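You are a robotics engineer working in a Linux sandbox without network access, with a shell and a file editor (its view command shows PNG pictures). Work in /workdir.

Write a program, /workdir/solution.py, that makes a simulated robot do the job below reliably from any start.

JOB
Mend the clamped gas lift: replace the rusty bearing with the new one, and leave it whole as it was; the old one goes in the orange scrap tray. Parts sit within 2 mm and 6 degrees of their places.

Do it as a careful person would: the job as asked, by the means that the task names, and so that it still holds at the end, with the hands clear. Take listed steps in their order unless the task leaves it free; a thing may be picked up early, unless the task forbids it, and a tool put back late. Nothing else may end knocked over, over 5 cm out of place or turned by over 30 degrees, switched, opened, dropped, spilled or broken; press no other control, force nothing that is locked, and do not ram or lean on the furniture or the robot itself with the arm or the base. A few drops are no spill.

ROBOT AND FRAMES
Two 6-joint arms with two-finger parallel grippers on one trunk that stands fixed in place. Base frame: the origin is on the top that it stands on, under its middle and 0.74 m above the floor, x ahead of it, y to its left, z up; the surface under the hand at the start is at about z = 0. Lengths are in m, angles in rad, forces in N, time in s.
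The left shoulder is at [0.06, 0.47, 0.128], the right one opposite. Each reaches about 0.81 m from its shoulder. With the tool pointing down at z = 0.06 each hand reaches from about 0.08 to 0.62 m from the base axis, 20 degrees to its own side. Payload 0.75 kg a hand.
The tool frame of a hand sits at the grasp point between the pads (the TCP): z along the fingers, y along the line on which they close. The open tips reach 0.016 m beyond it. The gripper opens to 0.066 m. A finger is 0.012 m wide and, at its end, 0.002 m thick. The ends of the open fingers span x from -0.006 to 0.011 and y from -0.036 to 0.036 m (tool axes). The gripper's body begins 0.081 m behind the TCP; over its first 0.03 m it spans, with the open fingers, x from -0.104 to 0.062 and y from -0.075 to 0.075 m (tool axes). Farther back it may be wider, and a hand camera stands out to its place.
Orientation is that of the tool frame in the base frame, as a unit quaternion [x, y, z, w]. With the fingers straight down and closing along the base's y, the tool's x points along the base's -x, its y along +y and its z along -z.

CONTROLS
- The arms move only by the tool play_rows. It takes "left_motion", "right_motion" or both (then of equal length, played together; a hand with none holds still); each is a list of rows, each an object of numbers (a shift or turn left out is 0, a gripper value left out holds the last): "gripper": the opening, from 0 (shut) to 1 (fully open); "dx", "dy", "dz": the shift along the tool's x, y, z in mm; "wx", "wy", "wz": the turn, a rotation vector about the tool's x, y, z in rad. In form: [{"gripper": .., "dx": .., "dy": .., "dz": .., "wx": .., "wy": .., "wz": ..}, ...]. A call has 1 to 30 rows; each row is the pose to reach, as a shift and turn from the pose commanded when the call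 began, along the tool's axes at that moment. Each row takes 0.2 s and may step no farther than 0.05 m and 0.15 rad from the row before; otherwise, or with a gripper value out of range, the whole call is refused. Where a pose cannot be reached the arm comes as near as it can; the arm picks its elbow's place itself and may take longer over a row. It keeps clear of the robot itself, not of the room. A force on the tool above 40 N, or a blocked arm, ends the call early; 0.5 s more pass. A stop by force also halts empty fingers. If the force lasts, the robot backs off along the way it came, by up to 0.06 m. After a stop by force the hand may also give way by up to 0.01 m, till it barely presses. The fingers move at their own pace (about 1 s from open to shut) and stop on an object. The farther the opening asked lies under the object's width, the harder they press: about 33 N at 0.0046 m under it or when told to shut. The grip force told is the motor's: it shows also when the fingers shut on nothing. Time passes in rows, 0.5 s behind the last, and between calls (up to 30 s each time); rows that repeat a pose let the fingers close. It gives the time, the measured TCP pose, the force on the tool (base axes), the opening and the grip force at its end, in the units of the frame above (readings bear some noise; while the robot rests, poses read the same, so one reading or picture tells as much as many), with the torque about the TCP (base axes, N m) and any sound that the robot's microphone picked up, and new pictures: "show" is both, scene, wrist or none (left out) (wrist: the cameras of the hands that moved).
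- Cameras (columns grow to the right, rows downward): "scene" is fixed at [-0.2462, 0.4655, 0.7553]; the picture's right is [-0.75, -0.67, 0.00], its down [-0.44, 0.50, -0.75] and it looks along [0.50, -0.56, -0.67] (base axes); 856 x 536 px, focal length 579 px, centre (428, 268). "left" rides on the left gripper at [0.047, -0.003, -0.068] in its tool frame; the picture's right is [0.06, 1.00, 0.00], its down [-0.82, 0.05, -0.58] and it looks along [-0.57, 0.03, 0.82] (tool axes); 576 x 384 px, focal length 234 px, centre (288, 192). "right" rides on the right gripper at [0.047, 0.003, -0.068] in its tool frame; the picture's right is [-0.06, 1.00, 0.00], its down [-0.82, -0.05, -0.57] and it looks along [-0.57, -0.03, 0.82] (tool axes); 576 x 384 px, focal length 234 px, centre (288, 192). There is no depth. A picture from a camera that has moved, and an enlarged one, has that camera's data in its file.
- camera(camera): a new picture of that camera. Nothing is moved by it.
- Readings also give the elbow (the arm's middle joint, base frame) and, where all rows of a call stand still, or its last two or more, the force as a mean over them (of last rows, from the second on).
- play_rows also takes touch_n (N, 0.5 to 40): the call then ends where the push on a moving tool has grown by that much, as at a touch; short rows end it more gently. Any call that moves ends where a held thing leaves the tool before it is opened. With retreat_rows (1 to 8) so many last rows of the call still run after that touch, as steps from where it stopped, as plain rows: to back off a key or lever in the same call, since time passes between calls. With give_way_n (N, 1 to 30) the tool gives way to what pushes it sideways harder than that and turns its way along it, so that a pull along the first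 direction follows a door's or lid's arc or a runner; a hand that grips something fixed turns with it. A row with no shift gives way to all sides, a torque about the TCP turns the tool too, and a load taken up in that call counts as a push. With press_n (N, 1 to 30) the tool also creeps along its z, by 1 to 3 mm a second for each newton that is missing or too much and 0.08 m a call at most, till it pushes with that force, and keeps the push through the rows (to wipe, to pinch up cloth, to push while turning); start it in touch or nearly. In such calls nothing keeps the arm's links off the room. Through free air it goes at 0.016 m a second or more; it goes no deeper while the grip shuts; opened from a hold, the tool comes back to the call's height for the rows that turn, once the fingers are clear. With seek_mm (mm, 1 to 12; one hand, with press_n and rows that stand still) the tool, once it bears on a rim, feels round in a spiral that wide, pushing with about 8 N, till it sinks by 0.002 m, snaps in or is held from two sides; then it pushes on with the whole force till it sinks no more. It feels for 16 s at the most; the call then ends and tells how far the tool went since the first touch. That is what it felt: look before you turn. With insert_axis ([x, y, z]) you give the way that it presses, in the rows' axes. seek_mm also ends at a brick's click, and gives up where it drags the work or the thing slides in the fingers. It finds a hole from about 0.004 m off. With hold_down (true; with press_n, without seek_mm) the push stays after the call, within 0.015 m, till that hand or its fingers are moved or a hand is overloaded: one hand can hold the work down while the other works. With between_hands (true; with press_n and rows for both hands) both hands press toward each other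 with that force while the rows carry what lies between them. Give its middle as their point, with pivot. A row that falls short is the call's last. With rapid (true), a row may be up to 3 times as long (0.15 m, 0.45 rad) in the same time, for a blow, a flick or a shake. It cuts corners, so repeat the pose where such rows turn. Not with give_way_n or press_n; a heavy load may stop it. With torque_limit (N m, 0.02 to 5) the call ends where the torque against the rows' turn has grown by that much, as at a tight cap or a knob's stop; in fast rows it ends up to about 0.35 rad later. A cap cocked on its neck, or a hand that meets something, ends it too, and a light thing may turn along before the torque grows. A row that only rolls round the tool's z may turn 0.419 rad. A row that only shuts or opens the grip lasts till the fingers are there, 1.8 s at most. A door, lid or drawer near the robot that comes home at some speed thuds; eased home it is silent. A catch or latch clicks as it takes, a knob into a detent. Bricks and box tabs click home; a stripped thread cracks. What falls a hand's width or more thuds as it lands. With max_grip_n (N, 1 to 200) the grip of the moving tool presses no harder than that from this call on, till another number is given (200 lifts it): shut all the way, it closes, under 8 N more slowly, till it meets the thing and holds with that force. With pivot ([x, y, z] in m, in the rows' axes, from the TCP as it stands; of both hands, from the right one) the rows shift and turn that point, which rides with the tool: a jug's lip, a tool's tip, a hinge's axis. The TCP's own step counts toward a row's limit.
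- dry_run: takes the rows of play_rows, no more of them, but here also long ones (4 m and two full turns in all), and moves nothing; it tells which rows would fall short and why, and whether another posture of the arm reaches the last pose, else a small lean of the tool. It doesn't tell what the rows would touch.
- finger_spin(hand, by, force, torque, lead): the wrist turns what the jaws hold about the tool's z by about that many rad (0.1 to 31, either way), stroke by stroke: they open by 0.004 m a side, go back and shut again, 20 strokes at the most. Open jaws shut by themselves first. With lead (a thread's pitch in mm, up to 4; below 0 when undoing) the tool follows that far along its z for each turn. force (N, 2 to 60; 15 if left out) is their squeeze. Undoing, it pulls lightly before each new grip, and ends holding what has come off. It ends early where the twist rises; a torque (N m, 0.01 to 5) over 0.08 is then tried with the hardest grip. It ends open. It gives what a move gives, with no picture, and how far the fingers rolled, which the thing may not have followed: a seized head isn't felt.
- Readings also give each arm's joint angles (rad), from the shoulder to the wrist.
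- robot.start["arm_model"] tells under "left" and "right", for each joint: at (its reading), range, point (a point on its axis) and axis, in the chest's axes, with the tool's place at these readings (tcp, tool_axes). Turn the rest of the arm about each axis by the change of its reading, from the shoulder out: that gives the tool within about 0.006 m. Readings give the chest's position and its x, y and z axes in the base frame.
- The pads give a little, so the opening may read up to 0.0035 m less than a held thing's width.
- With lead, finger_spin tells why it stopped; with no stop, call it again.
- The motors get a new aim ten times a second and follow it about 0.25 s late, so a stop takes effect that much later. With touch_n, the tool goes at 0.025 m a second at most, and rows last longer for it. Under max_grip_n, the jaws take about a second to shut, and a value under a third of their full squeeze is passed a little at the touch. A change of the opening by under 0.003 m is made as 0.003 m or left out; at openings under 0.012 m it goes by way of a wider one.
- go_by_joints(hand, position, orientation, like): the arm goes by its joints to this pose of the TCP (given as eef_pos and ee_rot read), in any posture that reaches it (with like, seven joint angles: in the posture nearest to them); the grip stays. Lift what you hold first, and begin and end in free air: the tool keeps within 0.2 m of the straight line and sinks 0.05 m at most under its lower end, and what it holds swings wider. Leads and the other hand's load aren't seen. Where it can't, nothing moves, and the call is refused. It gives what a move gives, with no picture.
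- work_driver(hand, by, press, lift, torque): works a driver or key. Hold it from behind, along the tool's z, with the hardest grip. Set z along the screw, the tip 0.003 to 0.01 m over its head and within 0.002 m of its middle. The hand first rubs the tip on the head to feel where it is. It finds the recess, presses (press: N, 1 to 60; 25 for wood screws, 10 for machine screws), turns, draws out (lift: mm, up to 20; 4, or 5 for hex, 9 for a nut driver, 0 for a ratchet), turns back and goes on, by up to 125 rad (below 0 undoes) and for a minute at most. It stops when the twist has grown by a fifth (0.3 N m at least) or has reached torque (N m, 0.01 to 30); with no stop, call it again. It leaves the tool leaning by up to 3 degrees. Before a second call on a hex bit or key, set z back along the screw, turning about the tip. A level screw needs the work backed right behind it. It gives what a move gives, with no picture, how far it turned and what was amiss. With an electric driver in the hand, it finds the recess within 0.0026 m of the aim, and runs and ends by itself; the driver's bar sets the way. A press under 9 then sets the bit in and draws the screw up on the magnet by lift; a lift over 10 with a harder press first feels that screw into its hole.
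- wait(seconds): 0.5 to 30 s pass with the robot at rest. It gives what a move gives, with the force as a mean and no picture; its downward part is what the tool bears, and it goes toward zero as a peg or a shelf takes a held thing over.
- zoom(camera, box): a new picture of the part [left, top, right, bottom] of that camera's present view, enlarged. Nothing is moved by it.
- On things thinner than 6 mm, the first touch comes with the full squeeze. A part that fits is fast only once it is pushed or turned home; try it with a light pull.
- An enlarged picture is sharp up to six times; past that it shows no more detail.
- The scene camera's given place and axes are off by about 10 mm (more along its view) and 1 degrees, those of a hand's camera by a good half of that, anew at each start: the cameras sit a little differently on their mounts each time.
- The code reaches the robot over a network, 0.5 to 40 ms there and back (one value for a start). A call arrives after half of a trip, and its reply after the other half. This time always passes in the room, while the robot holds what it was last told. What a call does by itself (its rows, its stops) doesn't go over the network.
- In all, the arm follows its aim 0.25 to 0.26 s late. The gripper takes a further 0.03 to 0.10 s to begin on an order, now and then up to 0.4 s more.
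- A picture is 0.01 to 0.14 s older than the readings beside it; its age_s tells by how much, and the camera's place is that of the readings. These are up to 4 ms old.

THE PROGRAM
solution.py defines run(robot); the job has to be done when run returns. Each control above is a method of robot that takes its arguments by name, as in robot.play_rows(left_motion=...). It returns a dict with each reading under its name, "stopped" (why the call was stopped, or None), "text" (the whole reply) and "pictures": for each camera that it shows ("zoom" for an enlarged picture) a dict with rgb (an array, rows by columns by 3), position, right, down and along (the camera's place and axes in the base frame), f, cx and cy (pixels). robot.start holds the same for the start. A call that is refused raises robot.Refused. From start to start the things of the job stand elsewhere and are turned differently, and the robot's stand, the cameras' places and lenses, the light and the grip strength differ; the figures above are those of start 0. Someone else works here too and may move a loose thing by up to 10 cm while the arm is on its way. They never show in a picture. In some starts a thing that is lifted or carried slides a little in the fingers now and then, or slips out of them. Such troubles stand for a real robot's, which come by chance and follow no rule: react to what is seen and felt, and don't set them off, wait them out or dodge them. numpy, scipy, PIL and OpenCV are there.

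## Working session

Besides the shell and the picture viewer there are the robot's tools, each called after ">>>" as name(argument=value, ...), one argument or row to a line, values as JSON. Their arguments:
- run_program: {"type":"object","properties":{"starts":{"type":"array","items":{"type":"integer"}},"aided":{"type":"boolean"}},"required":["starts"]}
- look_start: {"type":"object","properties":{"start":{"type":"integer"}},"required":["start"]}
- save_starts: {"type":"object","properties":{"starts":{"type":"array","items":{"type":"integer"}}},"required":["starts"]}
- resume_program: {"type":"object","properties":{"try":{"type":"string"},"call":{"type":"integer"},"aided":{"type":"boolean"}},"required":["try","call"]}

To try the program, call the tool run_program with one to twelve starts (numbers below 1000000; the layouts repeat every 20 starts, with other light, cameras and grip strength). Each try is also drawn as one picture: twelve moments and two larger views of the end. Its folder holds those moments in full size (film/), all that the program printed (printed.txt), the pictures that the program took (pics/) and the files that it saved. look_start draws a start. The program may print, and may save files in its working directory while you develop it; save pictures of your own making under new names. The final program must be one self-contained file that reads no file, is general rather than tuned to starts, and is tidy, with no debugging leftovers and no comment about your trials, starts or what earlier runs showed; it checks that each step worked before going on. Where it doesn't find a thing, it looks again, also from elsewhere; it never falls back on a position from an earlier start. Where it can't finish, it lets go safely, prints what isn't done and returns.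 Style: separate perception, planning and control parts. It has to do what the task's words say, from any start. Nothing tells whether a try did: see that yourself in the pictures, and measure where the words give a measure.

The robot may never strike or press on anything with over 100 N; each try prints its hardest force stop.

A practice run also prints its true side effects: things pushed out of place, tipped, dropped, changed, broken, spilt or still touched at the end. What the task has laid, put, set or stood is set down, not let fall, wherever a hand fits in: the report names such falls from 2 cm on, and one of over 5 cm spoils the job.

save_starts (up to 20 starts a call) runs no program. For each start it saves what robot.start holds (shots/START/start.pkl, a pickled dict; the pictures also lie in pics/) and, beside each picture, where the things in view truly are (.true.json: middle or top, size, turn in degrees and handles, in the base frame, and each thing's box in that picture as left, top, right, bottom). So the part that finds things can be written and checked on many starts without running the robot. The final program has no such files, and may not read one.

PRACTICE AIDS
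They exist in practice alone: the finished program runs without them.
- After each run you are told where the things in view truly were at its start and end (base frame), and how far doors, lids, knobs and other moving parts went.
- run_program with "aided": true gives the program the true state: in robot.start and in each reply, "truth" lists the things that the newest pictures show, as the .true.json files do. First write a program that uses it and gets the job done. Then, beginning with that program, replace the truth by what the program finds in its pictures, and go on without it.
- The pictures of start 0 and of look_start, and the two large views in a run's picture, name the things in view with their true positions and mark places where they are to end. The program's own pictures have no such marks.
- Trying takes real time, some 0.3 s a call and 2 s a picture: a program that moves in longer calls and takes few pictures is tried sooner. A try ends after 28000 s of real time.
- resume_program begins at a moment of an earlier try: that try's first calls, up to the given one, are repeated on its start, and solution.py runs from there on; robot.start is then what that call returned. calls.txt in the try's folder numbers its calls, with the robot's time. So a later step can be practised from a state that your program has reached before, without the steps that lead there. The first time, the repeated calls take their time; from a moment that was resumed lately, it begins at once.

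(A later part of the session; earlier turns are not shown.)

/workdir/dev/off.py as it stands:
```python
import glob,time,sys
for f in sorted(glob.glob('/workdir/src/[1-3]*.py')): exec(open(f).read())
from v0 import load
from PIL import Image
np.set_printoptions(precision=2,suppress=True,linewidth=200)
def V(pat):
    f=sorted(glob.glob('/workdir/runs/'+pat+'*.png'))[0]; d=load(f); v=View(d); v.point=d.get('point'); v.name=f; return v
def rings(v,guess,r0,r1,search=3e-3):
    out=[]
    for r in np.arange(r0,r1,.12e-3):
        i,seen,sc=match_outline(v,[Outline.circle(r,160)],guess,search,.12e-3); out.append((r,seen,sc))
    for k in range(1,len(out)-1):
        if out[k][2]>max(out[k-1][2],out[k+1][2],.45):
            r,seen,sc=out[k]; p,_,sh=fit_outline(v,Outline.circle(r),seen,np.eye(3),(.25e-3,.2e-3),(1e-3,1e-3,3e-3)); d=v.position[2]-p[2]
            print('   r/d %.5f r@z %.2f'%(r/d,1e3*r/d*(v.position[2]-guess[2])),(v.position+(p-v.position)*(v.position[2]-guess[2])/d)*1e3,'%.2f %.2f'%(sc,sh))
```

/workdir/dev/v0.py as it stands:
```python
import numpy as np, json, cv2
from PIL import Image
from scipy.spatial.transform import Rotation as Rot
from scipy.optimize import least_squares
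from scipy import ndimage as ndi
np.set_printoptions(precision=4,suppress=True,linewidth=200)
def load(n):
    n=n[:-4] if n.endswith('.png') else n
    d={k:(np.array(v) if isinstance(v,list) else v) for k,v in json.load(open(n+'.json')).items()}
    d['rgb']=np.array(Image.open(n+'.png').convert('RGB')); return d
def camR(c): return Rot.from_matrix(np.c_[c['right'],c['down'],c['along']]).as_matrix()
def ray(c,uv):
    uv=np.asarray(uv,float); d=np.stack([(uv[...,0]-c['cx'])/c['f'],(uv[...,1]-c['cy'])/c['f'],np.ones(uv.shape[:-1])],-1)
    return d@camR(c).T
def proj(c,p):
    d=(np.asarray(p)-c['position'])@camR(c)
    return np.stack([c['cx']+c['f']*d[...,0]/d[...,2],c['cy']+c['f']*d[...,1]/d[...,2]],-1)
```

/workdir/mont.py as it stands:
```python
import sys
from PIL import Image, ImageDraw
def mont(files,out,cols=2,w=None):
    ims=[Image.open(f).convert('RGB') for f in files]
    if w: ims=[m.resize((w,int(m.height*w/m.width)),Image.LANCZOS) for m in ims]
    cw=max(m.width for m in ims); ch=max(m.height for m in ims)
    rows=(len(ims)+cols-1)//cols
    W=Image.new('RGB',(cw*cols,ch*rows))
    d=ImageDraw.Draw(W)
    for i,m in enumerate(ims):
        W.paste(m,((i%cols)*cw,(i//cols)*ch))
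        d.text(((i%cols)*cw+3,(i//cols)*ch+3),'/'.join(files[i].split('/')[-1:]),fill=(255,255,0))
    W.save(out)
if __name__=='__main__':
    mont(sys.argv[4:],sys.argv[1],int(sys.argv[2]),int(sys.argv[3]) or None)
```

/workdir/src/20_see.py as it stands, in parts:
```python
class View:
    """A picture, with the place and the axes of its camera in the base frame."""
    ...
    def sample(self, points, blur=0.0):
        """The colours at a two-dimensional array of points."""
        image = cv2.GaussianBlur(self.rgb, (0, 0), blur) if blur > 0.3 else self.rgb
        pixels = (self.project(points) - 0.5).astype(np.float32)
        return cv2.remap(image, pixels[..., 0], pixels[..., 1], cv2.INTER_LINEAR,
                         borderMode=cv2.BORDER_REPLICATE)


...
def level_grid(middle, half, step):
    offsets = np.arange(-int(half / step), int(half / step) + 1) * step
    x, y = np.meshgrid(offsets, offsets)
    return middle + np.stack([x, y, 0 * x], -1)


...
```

View /tmp/m.png

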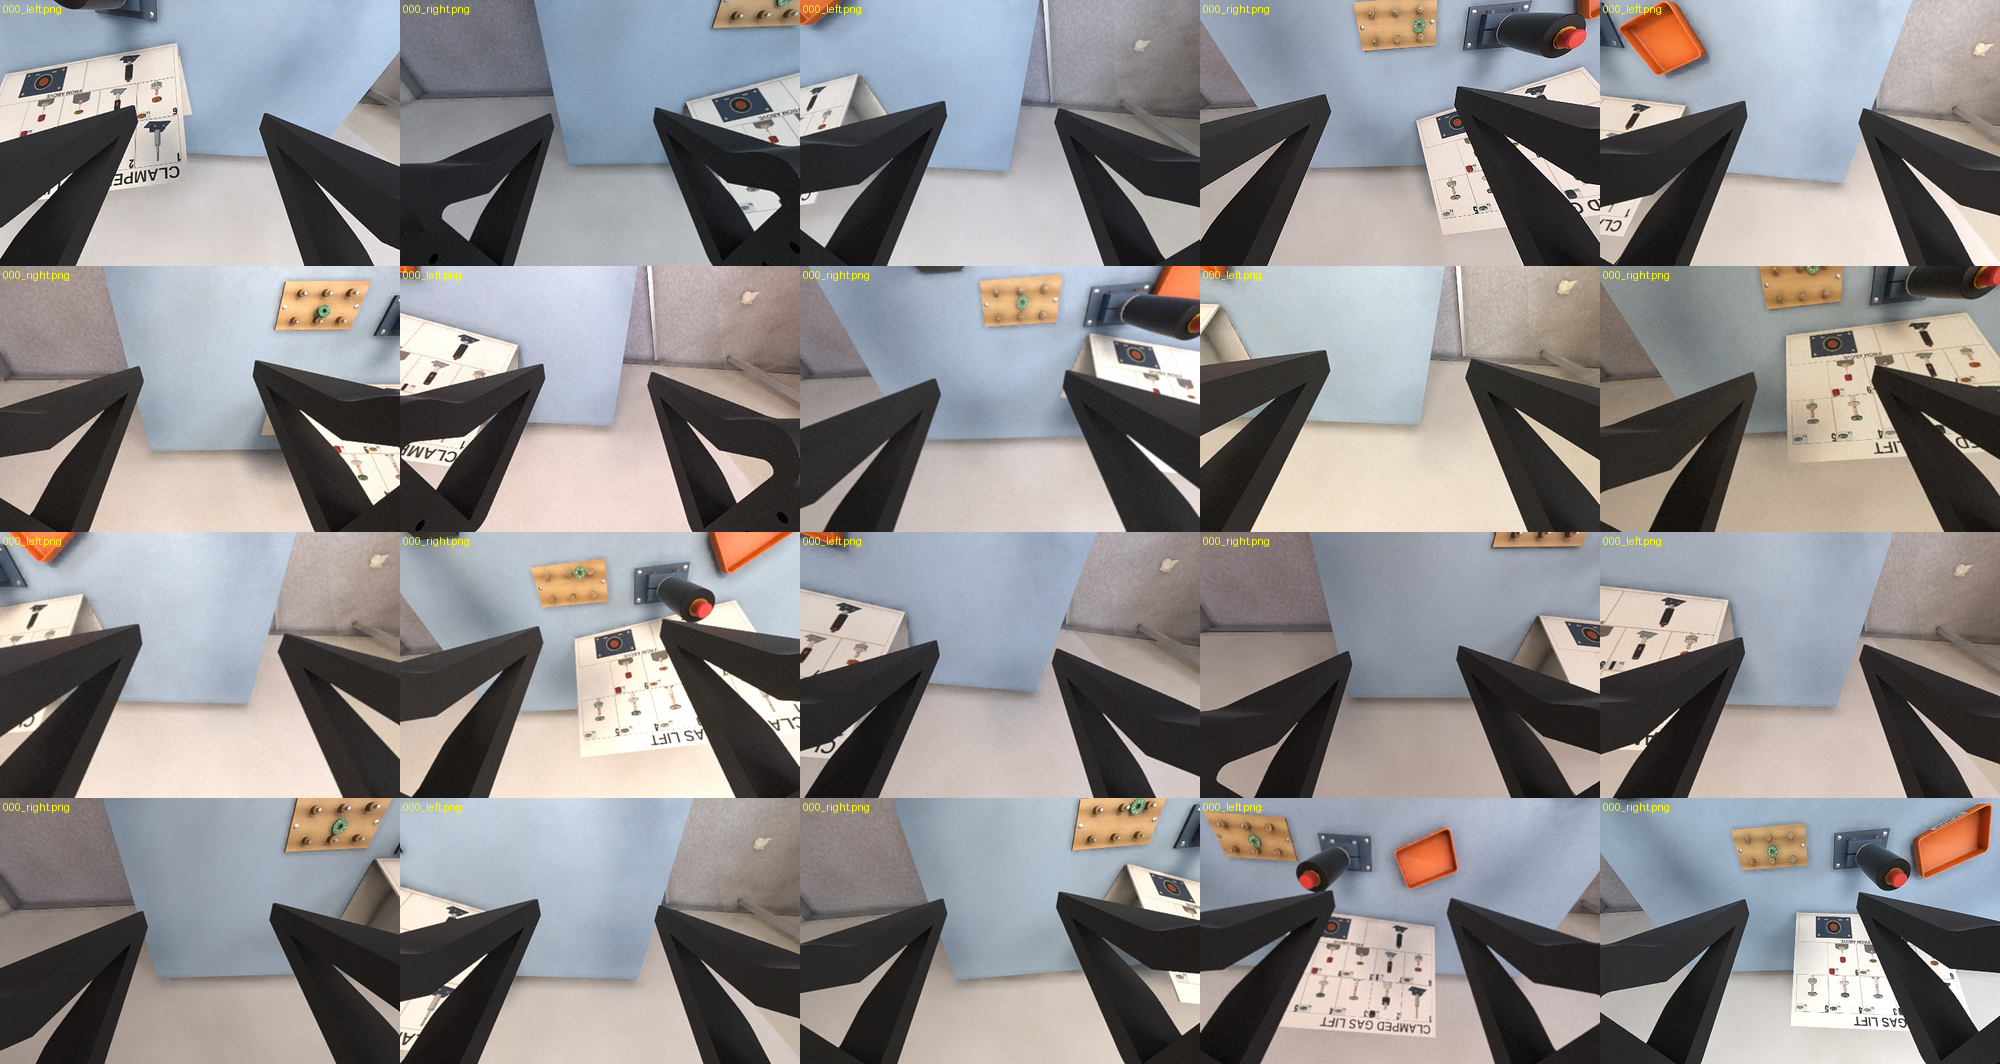

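```bash
cd /workdir; ls runs/004_start3 runs/004_start4 runs/008_start3| head -80; python3 - <<'E'
import json,glob,numpy as np
for i in range(20):
    T={}
    for f in glob.glob(f'/workdir/shots/{i}/pics/*.true.json'):
        for t in json.load(open(f))['things']:
            if 'centre' in t: T[t['name']]=t
    L=np.array(T['retaining cap']['centre'][:2]); B=L+[-.02,-.21]
    nb=T.get('new bearing'); 
    print(i,L,'nb',None if nb is None else (((np.array(nb['centre'][:2])-B)*1e3).round(),nb['centre'][2],nb['tilt']),'tray',T['orange scrap tray']['centre'][:2],T['orange scrap tray']['yaw'],'leaf',T['leaflet']['centre'][:2],T['leaflet']['yaw'])
E
```

```text
runs/004_start3:
a0.json
a0.png
calls.txt
f0.json
f0.png
f1.json
f1.png
f2.json
f2.png
f3.json
f3.png
film
film.png
l0.json
l0.png
l1.json
l1.png
p0.json
p0.png
p1.json
p1.png
p2.json
p2.png
p3.json
p3.png
pics
printed.txt
s0.json
s0.png
s1.json
s1.png
s2.json
s2.png
s3.json
s3.png
solution.py

runs/004_start4:
a0.json
a0.png
calls.txt
f0.json
f0.png
f1.json
f1.png
f2.json
f2.png
f3.json
f3.png
film
film.png
l0.json
l0.png
l1.json
l1.png
p0.json
p0.png
p1.json
p1.png
p2.json
p2.png
p3.json
p3.png
pics
printed.txt
s0.json
s0.png
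s1.json
s1.png
s2.json
s2.png
s3.json
s3.png
solution.py

runs/008_start3:
calls.txt
film
film.png
0 [0.25 0.05] nb (array([ 0., 29.]), 0.01, 0) tray [0.119, 0.151] -100.0 leaf [0.475, -0.024] -74.0Traceback (most recent call last):
  File "<stdin>", line 9, in <module>
KeyError: 'orange scrap tray'
```

```bash
cd /workdir; python3 - <<'E'
import json,glob,numpy as np
for i in range(20):
    T={}
    for f in glob.glob(f'/workdir/shots/{i}/pics/*.true.json'):
        for t in json.load(open(f))['things']:
            if 'centre' in t or t['name'] not in T: T[t['name']]=t
    L=np.array(T['retaining cap']['centre'][:2]); B=L+[-.02,-.21]
    nb=T.get('new bearing'); tr=T['orange scrap tray'] if 'orange scrap tray' in T else None
    print(i,L,'nb',None if nb is None else (((np.array(nb['centre'][:2])-B)*1e3).round(),nb['centre'][2],nb['tilt']),'tray',tr and ((tr.get('centre') or tr.get('top'))[:2],tr['yaw']),'leaf',T['leaflet']['centre'][:2],T['leaflet']['yaw'], [k for k in T if 'tray' in k])
E
python3 mont.py /tmp/m.png 4 480 runs/004_start3/{a0,p0,p1,p2}.png runs/004_start4/{a0,p0,p1,p2}.png; grep -h -m3 -B2 -A12 "out of reach" runs/012_start2/calls.txt | head -40
```

```text
0 [0.25 0.05] nb (array([ 0., 29.]), 0.01, 0) tray ([0.119, 0.151], -100.0) leaf [0.475, -0.024] -74.0 ['orange scrap tray']
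1 [ 0.3 -0.1] nb (array([ 4., 48.]), 0.01, 0) tray ([0.225, 0.099], -59.0) leaf [0.552, -0.043] -72.0 ['orange scrap tray']Traceback (most recent call last):
  File "<stdin>", line 9, in <module>
KeyError: 'leaflet'
```

View /tmp/m.png

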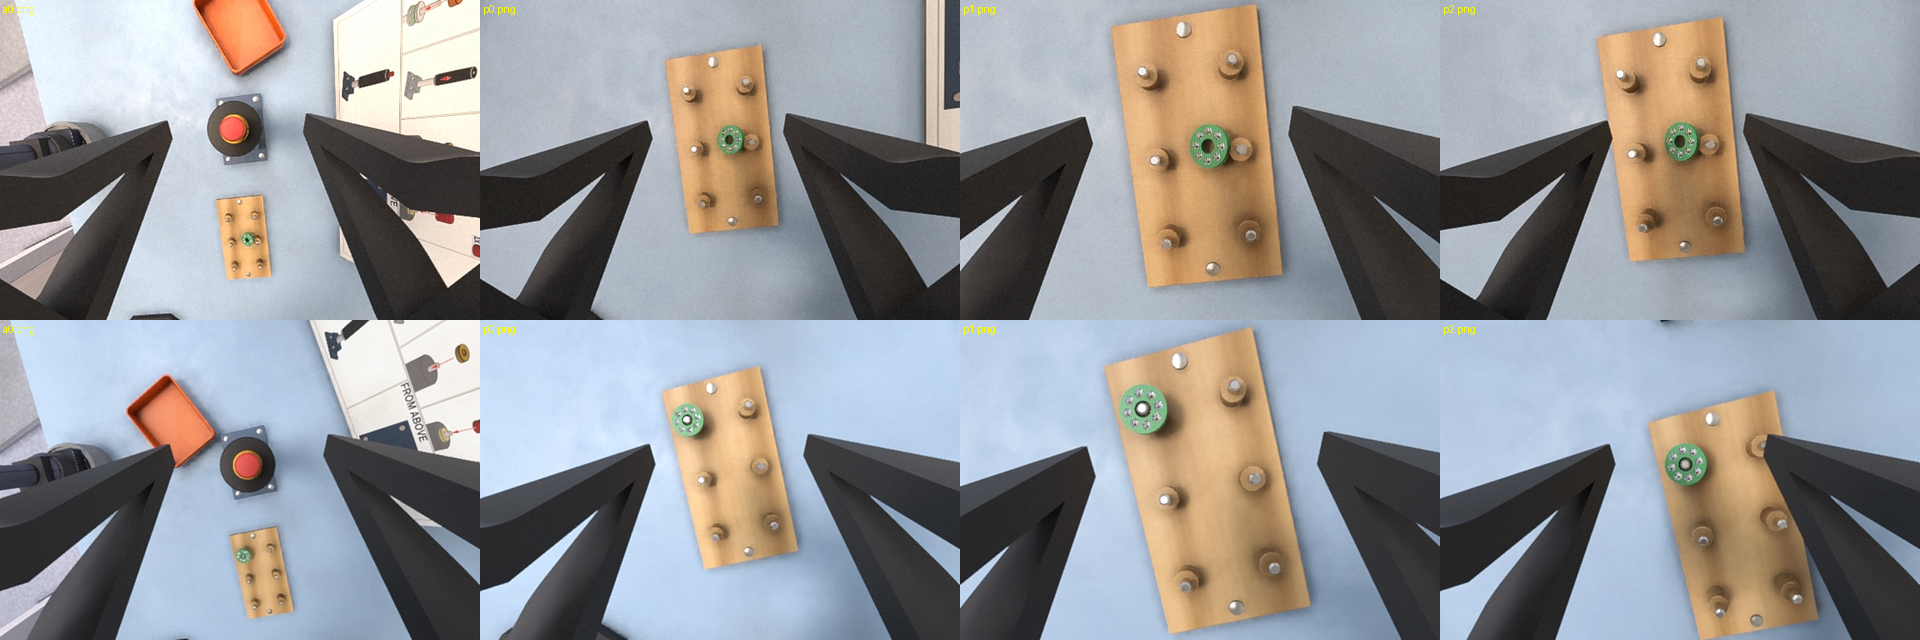

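```bash
cd /workdir; cat > dev/lay.py <<'E'
import json,glob,numpy as np
def layout(i):
    T={}
    for f in glob.glob(f'/workdir/shots/{i}/pics/*.true.json'):
        for t in json.load(open(f))['things']:
            if 'centre' in t or t['name'] not in T: T[t['name']]=t
    return T
if __name__=='__main__':
  for i in range(20):
    T=layout(i)
    L=np.array(T['retaining cap']['centre'][:2]); B=L+[-.02,-.21]
    nb=T.get('new bearing'); tr=T.get('orange scrap tray'); lf=T.get('leaflet')
    print(i,L,'nb',None if nb is None else (((np.array(nb['centre'][:2])-B)*1e3).round(),nb['centre'][2],nb['tilt']),'tray',tr and ((tr.get('centre') or tr.get('top'))[:2],tr['yaw']),'leaf',lf and (lf['centre'][:2],lf['yaw']))
E
python3 dev/lay.py; head -c 1500 runs/012_start2/calls.txt; grep -c . runs/012_start2/calls.txt; grep -i "reach" runs/012_start2/calls.txt | head -3; cat dev/e10.py; head -c 1500 runs/013_start2/printed.txt
```

```text
0 [0.25 0.05] nb (array([ 0., 29.]), 0.01, 0) tray ([0.119, 0.151], -100.0) leaf ([0.475, -0.024], -74.0)
1 [ 0.3 -0.1] nb (array([ 4., 48.]), 0.01, 0) tray ([0.225, 0.099], -59.0) leaf ([0.552, -0.043], -72.0)
2 [ 0.25 -0.05] nb (array([-25.,  50.]), 0.022, 0) tray ([0.203, 0.181], -62.0) leaf None
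3 [0.3 0. ] nb (array([7., 4.]), 0.015, 30) tray ([0.316, 0.17], -65.0) leaf None
4 [ 0.3  -0.05] nb (array([-25.,  50.]), 0.022, 0) tray ([0.184, 0.046], -64.0) leaf None
5 [ 0.3  -0.05] nb (array([10., 33.]), 0.01, 0) tray ([0.198, 0.138], -59.0) leaf ([0.522, -0.037], -73.0)
6 [0.3 0. ] nb (array([ 3., 55.]), 0.01, 0) tray ([0.285, 0.257], -117.0) leaf ([0.55, 0.12], -102.0)
7 [ 0.25 -0.1 ] nb (array([-1.,  4.]), 0.01, 0) tray ([0.203, 0.033], -97.0) leaf None
8 [ 0.25 -0.1 ] nb (array([-2., -2.]), 0.01, 0) tray ([0.279, 0.156], -102.0) leaf ([0.5, -0.134], -81.0)
9 [ 0.25 -0.1 ] nb (array([-23.,  25.]), 0.01, 0) tray ([0.202, 0.073], -118.0) leaf ([0.427, -0.147], -88.0)
10 [0.3 0. ] nb (array([-7., 35.]), 0.01, 0) tray ([0.271, 0.154], -123.0) leaf None
11 [ 0.3 -0.1] nb (array([ 4., 10.]), 0.01, 0) tray ([0.158, 0.138], -105.0) leaf ([0.546, -0.022], -90.0)
12 [0.3 0. ] nb (array([-24.,  26.]), 0.01, 0) tray ([0.216, 0.164], -57.0) leaf ([0.482, -0.006], -81.0)
13 [0.3 0. ] nb (array([ 3., 10.]), 0.01, 0) tray ([0.29, 0.212], -113.0) leaf ([0.529, 0.119], -87.0)
14 [0.2 0. ] nb (array([ 9., 36.]), 0.01, 0) tray ([0.226, 0.132], -103.0) leaf None
15 [ 0.3 -0.1] nb (array([-25.,  50.]), 0.022, 0) tray ([0.213, 0.058], -79.0) leaf ([0.523, -0.142], -108.0)
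16 [ 0.3  -0.05] nb (array([-10.,  33.]), 0.01, 0) tray ([0.224, 0.063], -115.0) leaf None
17 [0.3 0. ] nb (array([3., 7.]), 0.01, 0) tray ([0.164, 0.195], -86.0) leaf None
18 [0.3 0. ] nb (array([-25.,  29.]), 0.01, 0) tray ([0.176, 0.133], -81.0) leaf None
19 [0.3 0. ] nb (array([5., 3.]), 0.01, 0) tray ([0.302, 0.194], -64.0) leaf ([0.576, 0.034], -96.0)
1 2.4 s go_by_joints
2 2.5 s zoom
3 2.8 s camera
4 4.1 s play_rows
5 4.2 s camera
6 5.5 s play_rows
7 7.1 s play_rows
8 7.2 s zoom
9 8.9 s play_rows
10 8.9 s zoom
11 10.0 s play_rows
12 10.0 s zoom
13 11.7 s play_rows
14 11.8 s zoom
15 14.9 s play_rows
16 17.6 s play_rows
17 17.6 s zoom
18 17.9 s zoom
19 19.4 s play_rows
20 19.4 s zoom
21 19.6 s zoom
22 20.9 s play_rows
23 22.1 s play_rows
24 23.2 s play_rows
25 24.4 s play_rows
26 25.5 s play_rows
27 26.6 s play_rows
28 27.8 s play_rows
29 27.8 s zoom
30 29.3 s play_rows
31 29.3 s zoom
32 30.6 s play_rows
33 30.7 s zoom
34 32.0 s play_rows
35 33.1 s play_rows
36 34.2 s play_rows
37 35.8 s play_rows
38 37.1 s play_rows
39 37.1 s zoom
40 38.5 s play_rows
41 41.2 s play_rows
42 43.5 s play_rows
43 44.9 s play_rows
44 46.3 s play_rows
45 47.5 s play_rows
46 48.6 s play_rows
47 49.7 s play_rows
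48 50.9 s play_rows
49 52.0 s play_rows
50 53.1 s play_rows
51 53.2 s zoom
52 55.5 s play_rows
53 55.5 s zoom
54 56.8 s play_rows
55 58.5 s play_rows
56 58.5 s zoom
57 61.3 s play_rows
58 64.0 s play_rows
59 65.5 s play_rows
60 65.6 s zoom
61 66.9 s play_rows
62 66.9 s zoom
63 68.2 s play_rows
64 68.3 s zoom
65 69.8 s play_rows
66 71.7 s play_rows
67 72.8 s play_rows
68 72.9 s zoom
69 74.4 s play_rows
70 77.2 s play_rows
71 79.5 s play_rows
72 81.0 s play_rows
73 82.3 s play_rows
74 83.4 s play_rows
75 83.5 s zoom
76 85.7 s play_rows
77 85.8 s zoom
78 87.1 s play_rows
79 88.8 s play_rows
80 88.8 s zoom
81 91.5 s play_rows
82 94.3 s play_ro246
def run(robot):
    A=Arm(robot,'right')
    for x,y in ((.205,-.26),(.155,-.36),(.155,-.26),(.205,-.36),(.255,-.31),(.155,-.11),(.305,-.11),(.305,-.31)):
        p=np.array([x,y,.008]); o=''
        A.swing_to(p+[0,0,.2],tool_axes(A.chain.azimuth(p)+1.3,PITCH))
        for psi in (20,40,60,80,100,120,150,180):
            R=tool_axes(A.chain.azimuth(p)+np.radians(psi),PITCH); t,a=A.commanded
            rows=[dict(zip(("dx","dy","dz","wx","wy","wz"),np.r_[a.T@(q-R@FINGER_CORNER-t)/MM,turn_of(a.T@R)].tolist())) for q in (p+[0,0,.2],p+[0,0,.08],p+[0,0,.03],p)]
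            r=robot.dry_run(right_motion=rows); print(x,y,psi,r['text'][:330].replace('\n',' | '))
    print({k:v for k,v in r.items() if k!='text'})
    p=np.array([.205,-.26,.008]); R=tool_axes(A.chain.azimuth(p)+.35,PITCH); A.swing_to(p+[0,0,.1],R); A.move(p+[0,0,.022],R); print(A.reply['text']); print(A.reply.keys())
0.205 -0.26 20 right hand would fall short: row 4 (row 4: the arm would meet the robot's body; short by 0.025 m and 0.0 rad; no clear posture reaches the last pose from here; it does with the tool turned by [0.052, 0.227, 0.14] rad about the base axes)
0.205 -0.26 40 every row is in reach
0.205 -0.26 60 every row is in reach
0.205 -0.26 80 every row is in reach
0.205 -0.26 100 every row is in reach
0.205 -0.26 120 every row is in reach
0.205 -0.26 150 every row is in reach
0.205 -0.26 180 every row is in reach
0.155 -0.36 20 right hand would fall short: row 2, 3, 4 (row 2: the arm would meet the robot's body; short by 0.009 m and 0.0 rad; no clear posture reaches the last pose from here)
0.155 -0.36 40 right hand would fall short: row 3, 4 (row 3: the arm would meet the robot's body; short by 0.031 m and 0.0 rad; no clear posture reaches the last pose from here)
0.155 -0.36 60 right hand would fall short: row 3, 4 (row 3: the arm would meet the robot's body; short by 0.039 m and 0.0 rad; no clear posture reaches the last pose from here)
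0.155 -0.36 80 right hand would fall short: row 3, 4 (row 3: the arm would meet the robot's body; short by 0.047 m and 0.0 rad; no clear posture reaches the last pose from here)
0.155 -0.36 100 right hand would fall short: row 3, 4 (row 3: the arm would meet the robot's body; short by 0.047 m and 0.0 rad; no clear posture reaches the last pose from here)
0.155 -0.36 120 right hand would fall short: row 3, 4 (row 3: the arm would meet the robot
```

```bash
cd /workdir; tail -n 22 runs/013_start2/printed.txt | cut -c1-420; grep -c . runs/013_start2/printed.txt; grep -o "; [a-z][^;]*posture[^;)]*" runs/013_start2/printed.txt | sort | uniq -c; python3 - <<'E'
import pickle
s=pickle.load(open('/workdir/shots/0/start.pkl','rb')); print(s.keys()); print(s['arm_model']['right'])
E
```

```text
t: 15.7
left_eef_pos: [0.3007, 0.4697, 0.325]
left_ee_rot: [0.0, 1.0, 0.002, -0.005]
left_ft_force: [-0.4, 1.0, -0.1]
left_torque: [-0.06, 0.02, -0.02]
left_grip_width: 0.066
left_grip_force: 0.0
left_joint angles: [0.003, -0.333, 0.0, 1.587, -0.003, 1.899, 0.002]
left_elbow: [0.0178, 0.4701, 0.431]
right_eef_pos: [0.2052, -0.2633, 0.05]
right_ee_rot: [0.764, 0.591, 0.205, -0.157]
right_ft_force: [1.2, 0.3, 3.0]
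right_torque: [-0.04, 0.04, 0.09]
right_grip_width: 0.066
right_grip_force: 0.0
right_joint angles: [0.747, -0.379, 0.0, 2.705, 0.663, 0.449, 2.021]
right_elbow: [0.019, -0.508, 0.4289]
right hand out of reach, approached as far as the arm can: row 3 (row 3: the arm would meet the robot's body; short by 0.003 m and 0.0 rad)
right joints allow a turn about the tool's z of: [0.0, -5.061]
chest position: [0.0001, 0.0, 0.1279]
chest axes: [[1.0, 0.0, 0.0], [0.0, 1.0, 0.0], [0.0, 0.0, 1.0]]
dict_keys(['stopped', 'text', 't', 'left_eef_pos', 'left_ee_rot', 'left_ft_force', 'left_torque', 'left_grip_width', 'left_grip_force', 'left_joint angles', 'left_elbow', 'right_eef_pos', 'right_ee_rot', 'right_ft_force', 'right_torque', 'right_grip_width', 'right_grip_force', 'right_joint angles', 'right_elbow', 'right hand out of reach, approached as far as the arm can', "right joints allow a turn about the tool's 
87
      2 ; another posture of the arm reaches the last pose
     13 ; no clear posture reaches the last pose from here
dict_keys(['stopped', 'text', 't', 'left_eef_pos', 'left_ee_rot', 'left_ft_force', 'left_torque', 'left_grip_width', 'left_grip_force', 'left_joint angles', 'left_elbow', 'right_eef_pos', 'right_ee_rot', 'right_ft_force', 'right_torque', 'right_grip_width', 'right_grip_force', 'right_joint angles', 'right_elbow', 'chest position', 'chest axes', 'pictures', 'arm_model'])
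{'at': [0.0014, -0.33406, 0.0, 1.58581, -0.0007, 1.90154, 0.00175], 'range': [[-3.05433, 3.05433], [-1.81514, 1.22173], [0.0, 0.0], [0.03491, 3.10669], [-3.05433, 3.05433], [-1.8326, 2.19911], [-3.05433, 3.05433]], 'point': [[0.06, -0.47, -0.048], [0.06, -0.47, 0.0], [0.06, -0.47, 0.0], [0.0179, -0.4701, 0.303], [0.2078, -0.4698, 0.3657], [0.3027, -0.4697, 0.3971], [0.3015, -0.4697, 0.2923]], 'axis': [[0.0, 0.0, 1.0], [-0.0014, 1.0, 0.0], [0.0, 0.0, 0.0], [-0.0014, 1.0, 0.0], [0.9495, 0.0014, 0.3137], [-0.0012, 1.0, -0.0006], [-0.0117, -0.0006, -0.9999]], 'slides': [False, False, False, False, False, False, False], 'tcp': [0.3005, -0.4698, 0.1974], 'tool_axes': [[-0.9999, 0.0013, 0.0109], [0.0012, 1.0, -0.0007], [-0.0109, -0.0006, -0.9999]]}
```

```bash
cd /workdir/dev; cat > a14.py <<'E'
from off import *
import pickle
from lay import layout
def hsv(c):
    c=np.median(c.reshape(-1,3),0); h=cv2.cvtColor((c/255).astype('f4')[None,None],cv2.COLOR_RGB2HSV)[0,0]; return '%4.0f %.2f %.2f'%tuple(h)
print('cap | tray | board | new | table | plate | tube')
for i in range(20):
    s=pickle.load(open(f'/workdir/shots/{i}/start.pkl','rb')); v=View(s['pictures']['scene'])
    import json
    T={t['name']:t for t in json.load(open(f'/workdir/shots/{i}/pics/000_scene.true.json'))['things'] if 'box' in t}
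    def box(n,k=.25):
        if n not in T: return ' '*14
        l,t,r,b=T[n]['box']; w,h=r-l,b-t; return hsv(v.rgb[int(t+k*h):int(b-k*h)+1,int(l+k*w):int(r-k*w)+1])
    L=np.array(layout(i)['retaining cap']['centre']); L[2]=0
    S=lambda p,h:hsv(v.sample(level_grid(p,h,.003)))
    print(i,box('retaining cap'),'|',box('orange scrap tray'),'|',S(L+[-.02,-.21,.006],.03),'|',box('new bearing',.15),'|',S(L+[-.11,-.1,0],.02),'|',S(L+[0,0,.01],.03),'|',box('outer tube',.35))
E
python3 a14.py
```

```text
cap | tray | board | new | table | plate | tube
0    2 0.68 0.65 |   20 0.79 0.82 |   35 0.43 0.59 |  114 0.21 0.46 |  212 0.26 0.72 |  216 0.39 0.33 |  280 0.10 0.11
1    3 0.72 0.78 |                |   35 0.46 0.60 |  119 0.28 0.47 |  210 0.23 0.71 |  213 0.37 0.33 |  228 0.16 0.13
2    4 0.72 0.81 |   19 0.78 0.91 |   32 0.51 0.76 |  113 0.31 0.51 |  206 0.11 0.68 |  212 0.28 0.30 |    0 0.00 0.10
3    3 0.71 0.73 |   18 0.79 0.85 |   35 0.48 0.63 |  104 0.24 0.55 |  211 0.12 0.66 |  210 0.27 0.27 |  240 0.04 0.10
4    3 0.72 0.87 |                |   32 0.48 0.75 |  112 0.26 0.54 |  213 0.19 0.78 |  217 0.34 0.36 |  336 0.14 0.14
5    3 0.69 0.63 |                |   42 0.42 0.55 |  104 0.30 0.45 |  206 0.20 0.62 |  211 0.34 0.30 |  300 0.04 0.10
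6    2 0.72 0.65 |   21 0.75 0.96 |   35 0.09 0.49 |  128 0.29 0.56 |  208 0.21 0.82 |  212 0.38 0.34 |  213 0.13 0.13
7    3 0.73 0.80 |                |   33 0.49 0.84 |  106 0.27 0.65 |  213 0.16 0.88 |  216 0.29 0.41 |  220 0.08 0.14
8    2 0.66 0.80 |                |   16 0.07 0.31 |                |   14 0.07 0.35 |  217 0.31 0.31 |  225 0.12 0.13
9    4 0.78 0.51 |                |   32 0.53 0.72 |  103 0.30 0.45 |  201 0.09 0.66 |  211 0.29 0.23 |   15 0.16 0.10
10    3 0.73 0.67 |   20 0.81 0.92 |   36 0.46 0.72 |  121 0.31 0.50 |  207 0.17 0.73 |  216 0.33 0.32 |  220 0.10 0.12
11    3 0.73 0.77 |                |   21 0.15 0.35 |                |  215 0.12 0.84 |  217 0.29 0.37 |  240 0.06 0.14
12    4 0.74 0.87 |                |   32 0.50 0.76 |  110 0.31 0.51 |  209 0.13 0.71 |  214 0.25 0.33 |  300 0.03 0.13
13    4 0.71 0.71 |   20 0.73 0.93 |   35 0.47 0.66 |  112 0.29 0.52 |  208 0.15 0.73 |  212 0.27 0.27 |  210 0.07 0.11
14    1 0.70 0.59 |                |   42 0.21 0.49 |  136 0.32 0.52 |  212 0.25 0.75 |  216 0.38 0.35 |  220 0.19 0.12
15    4 0.71 0.93 |                |   32 0.49 0.83 |  104 0.26 0.59 |  213 0.14 0.81 |  215 0.26 0.38 |  220 0.07 0.16
16    4 0.74 0.88 |                |   32 0.50 0.74 |  104 0.34 0.51 |  209 0.08 0.70 |  213 0.13 0.25 |    0 0.03 0.13
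17    3 0.76 0.84 |   18 0.79 0.93 |   31 0.51 0.62 |   75 0.25 0.46 |  221 0.11 0.64 |  219 0.26 0.30 |  330 0.06 0.13
18    4 0.73 0.72 |                |   32 0.51 0.62 |  110 0.32 0.43 |  214 0.12 0.60 |  218 0.23 0.30 |  300 0.04 0.09
19    3 0.68 0.92 |   20 0.64 0.97 |   36 0.43 0.70 |  124 0.30 0.55 |  210 0.24 0.87 |  215 0.34 0.45 |   65 0.25 0.21
```

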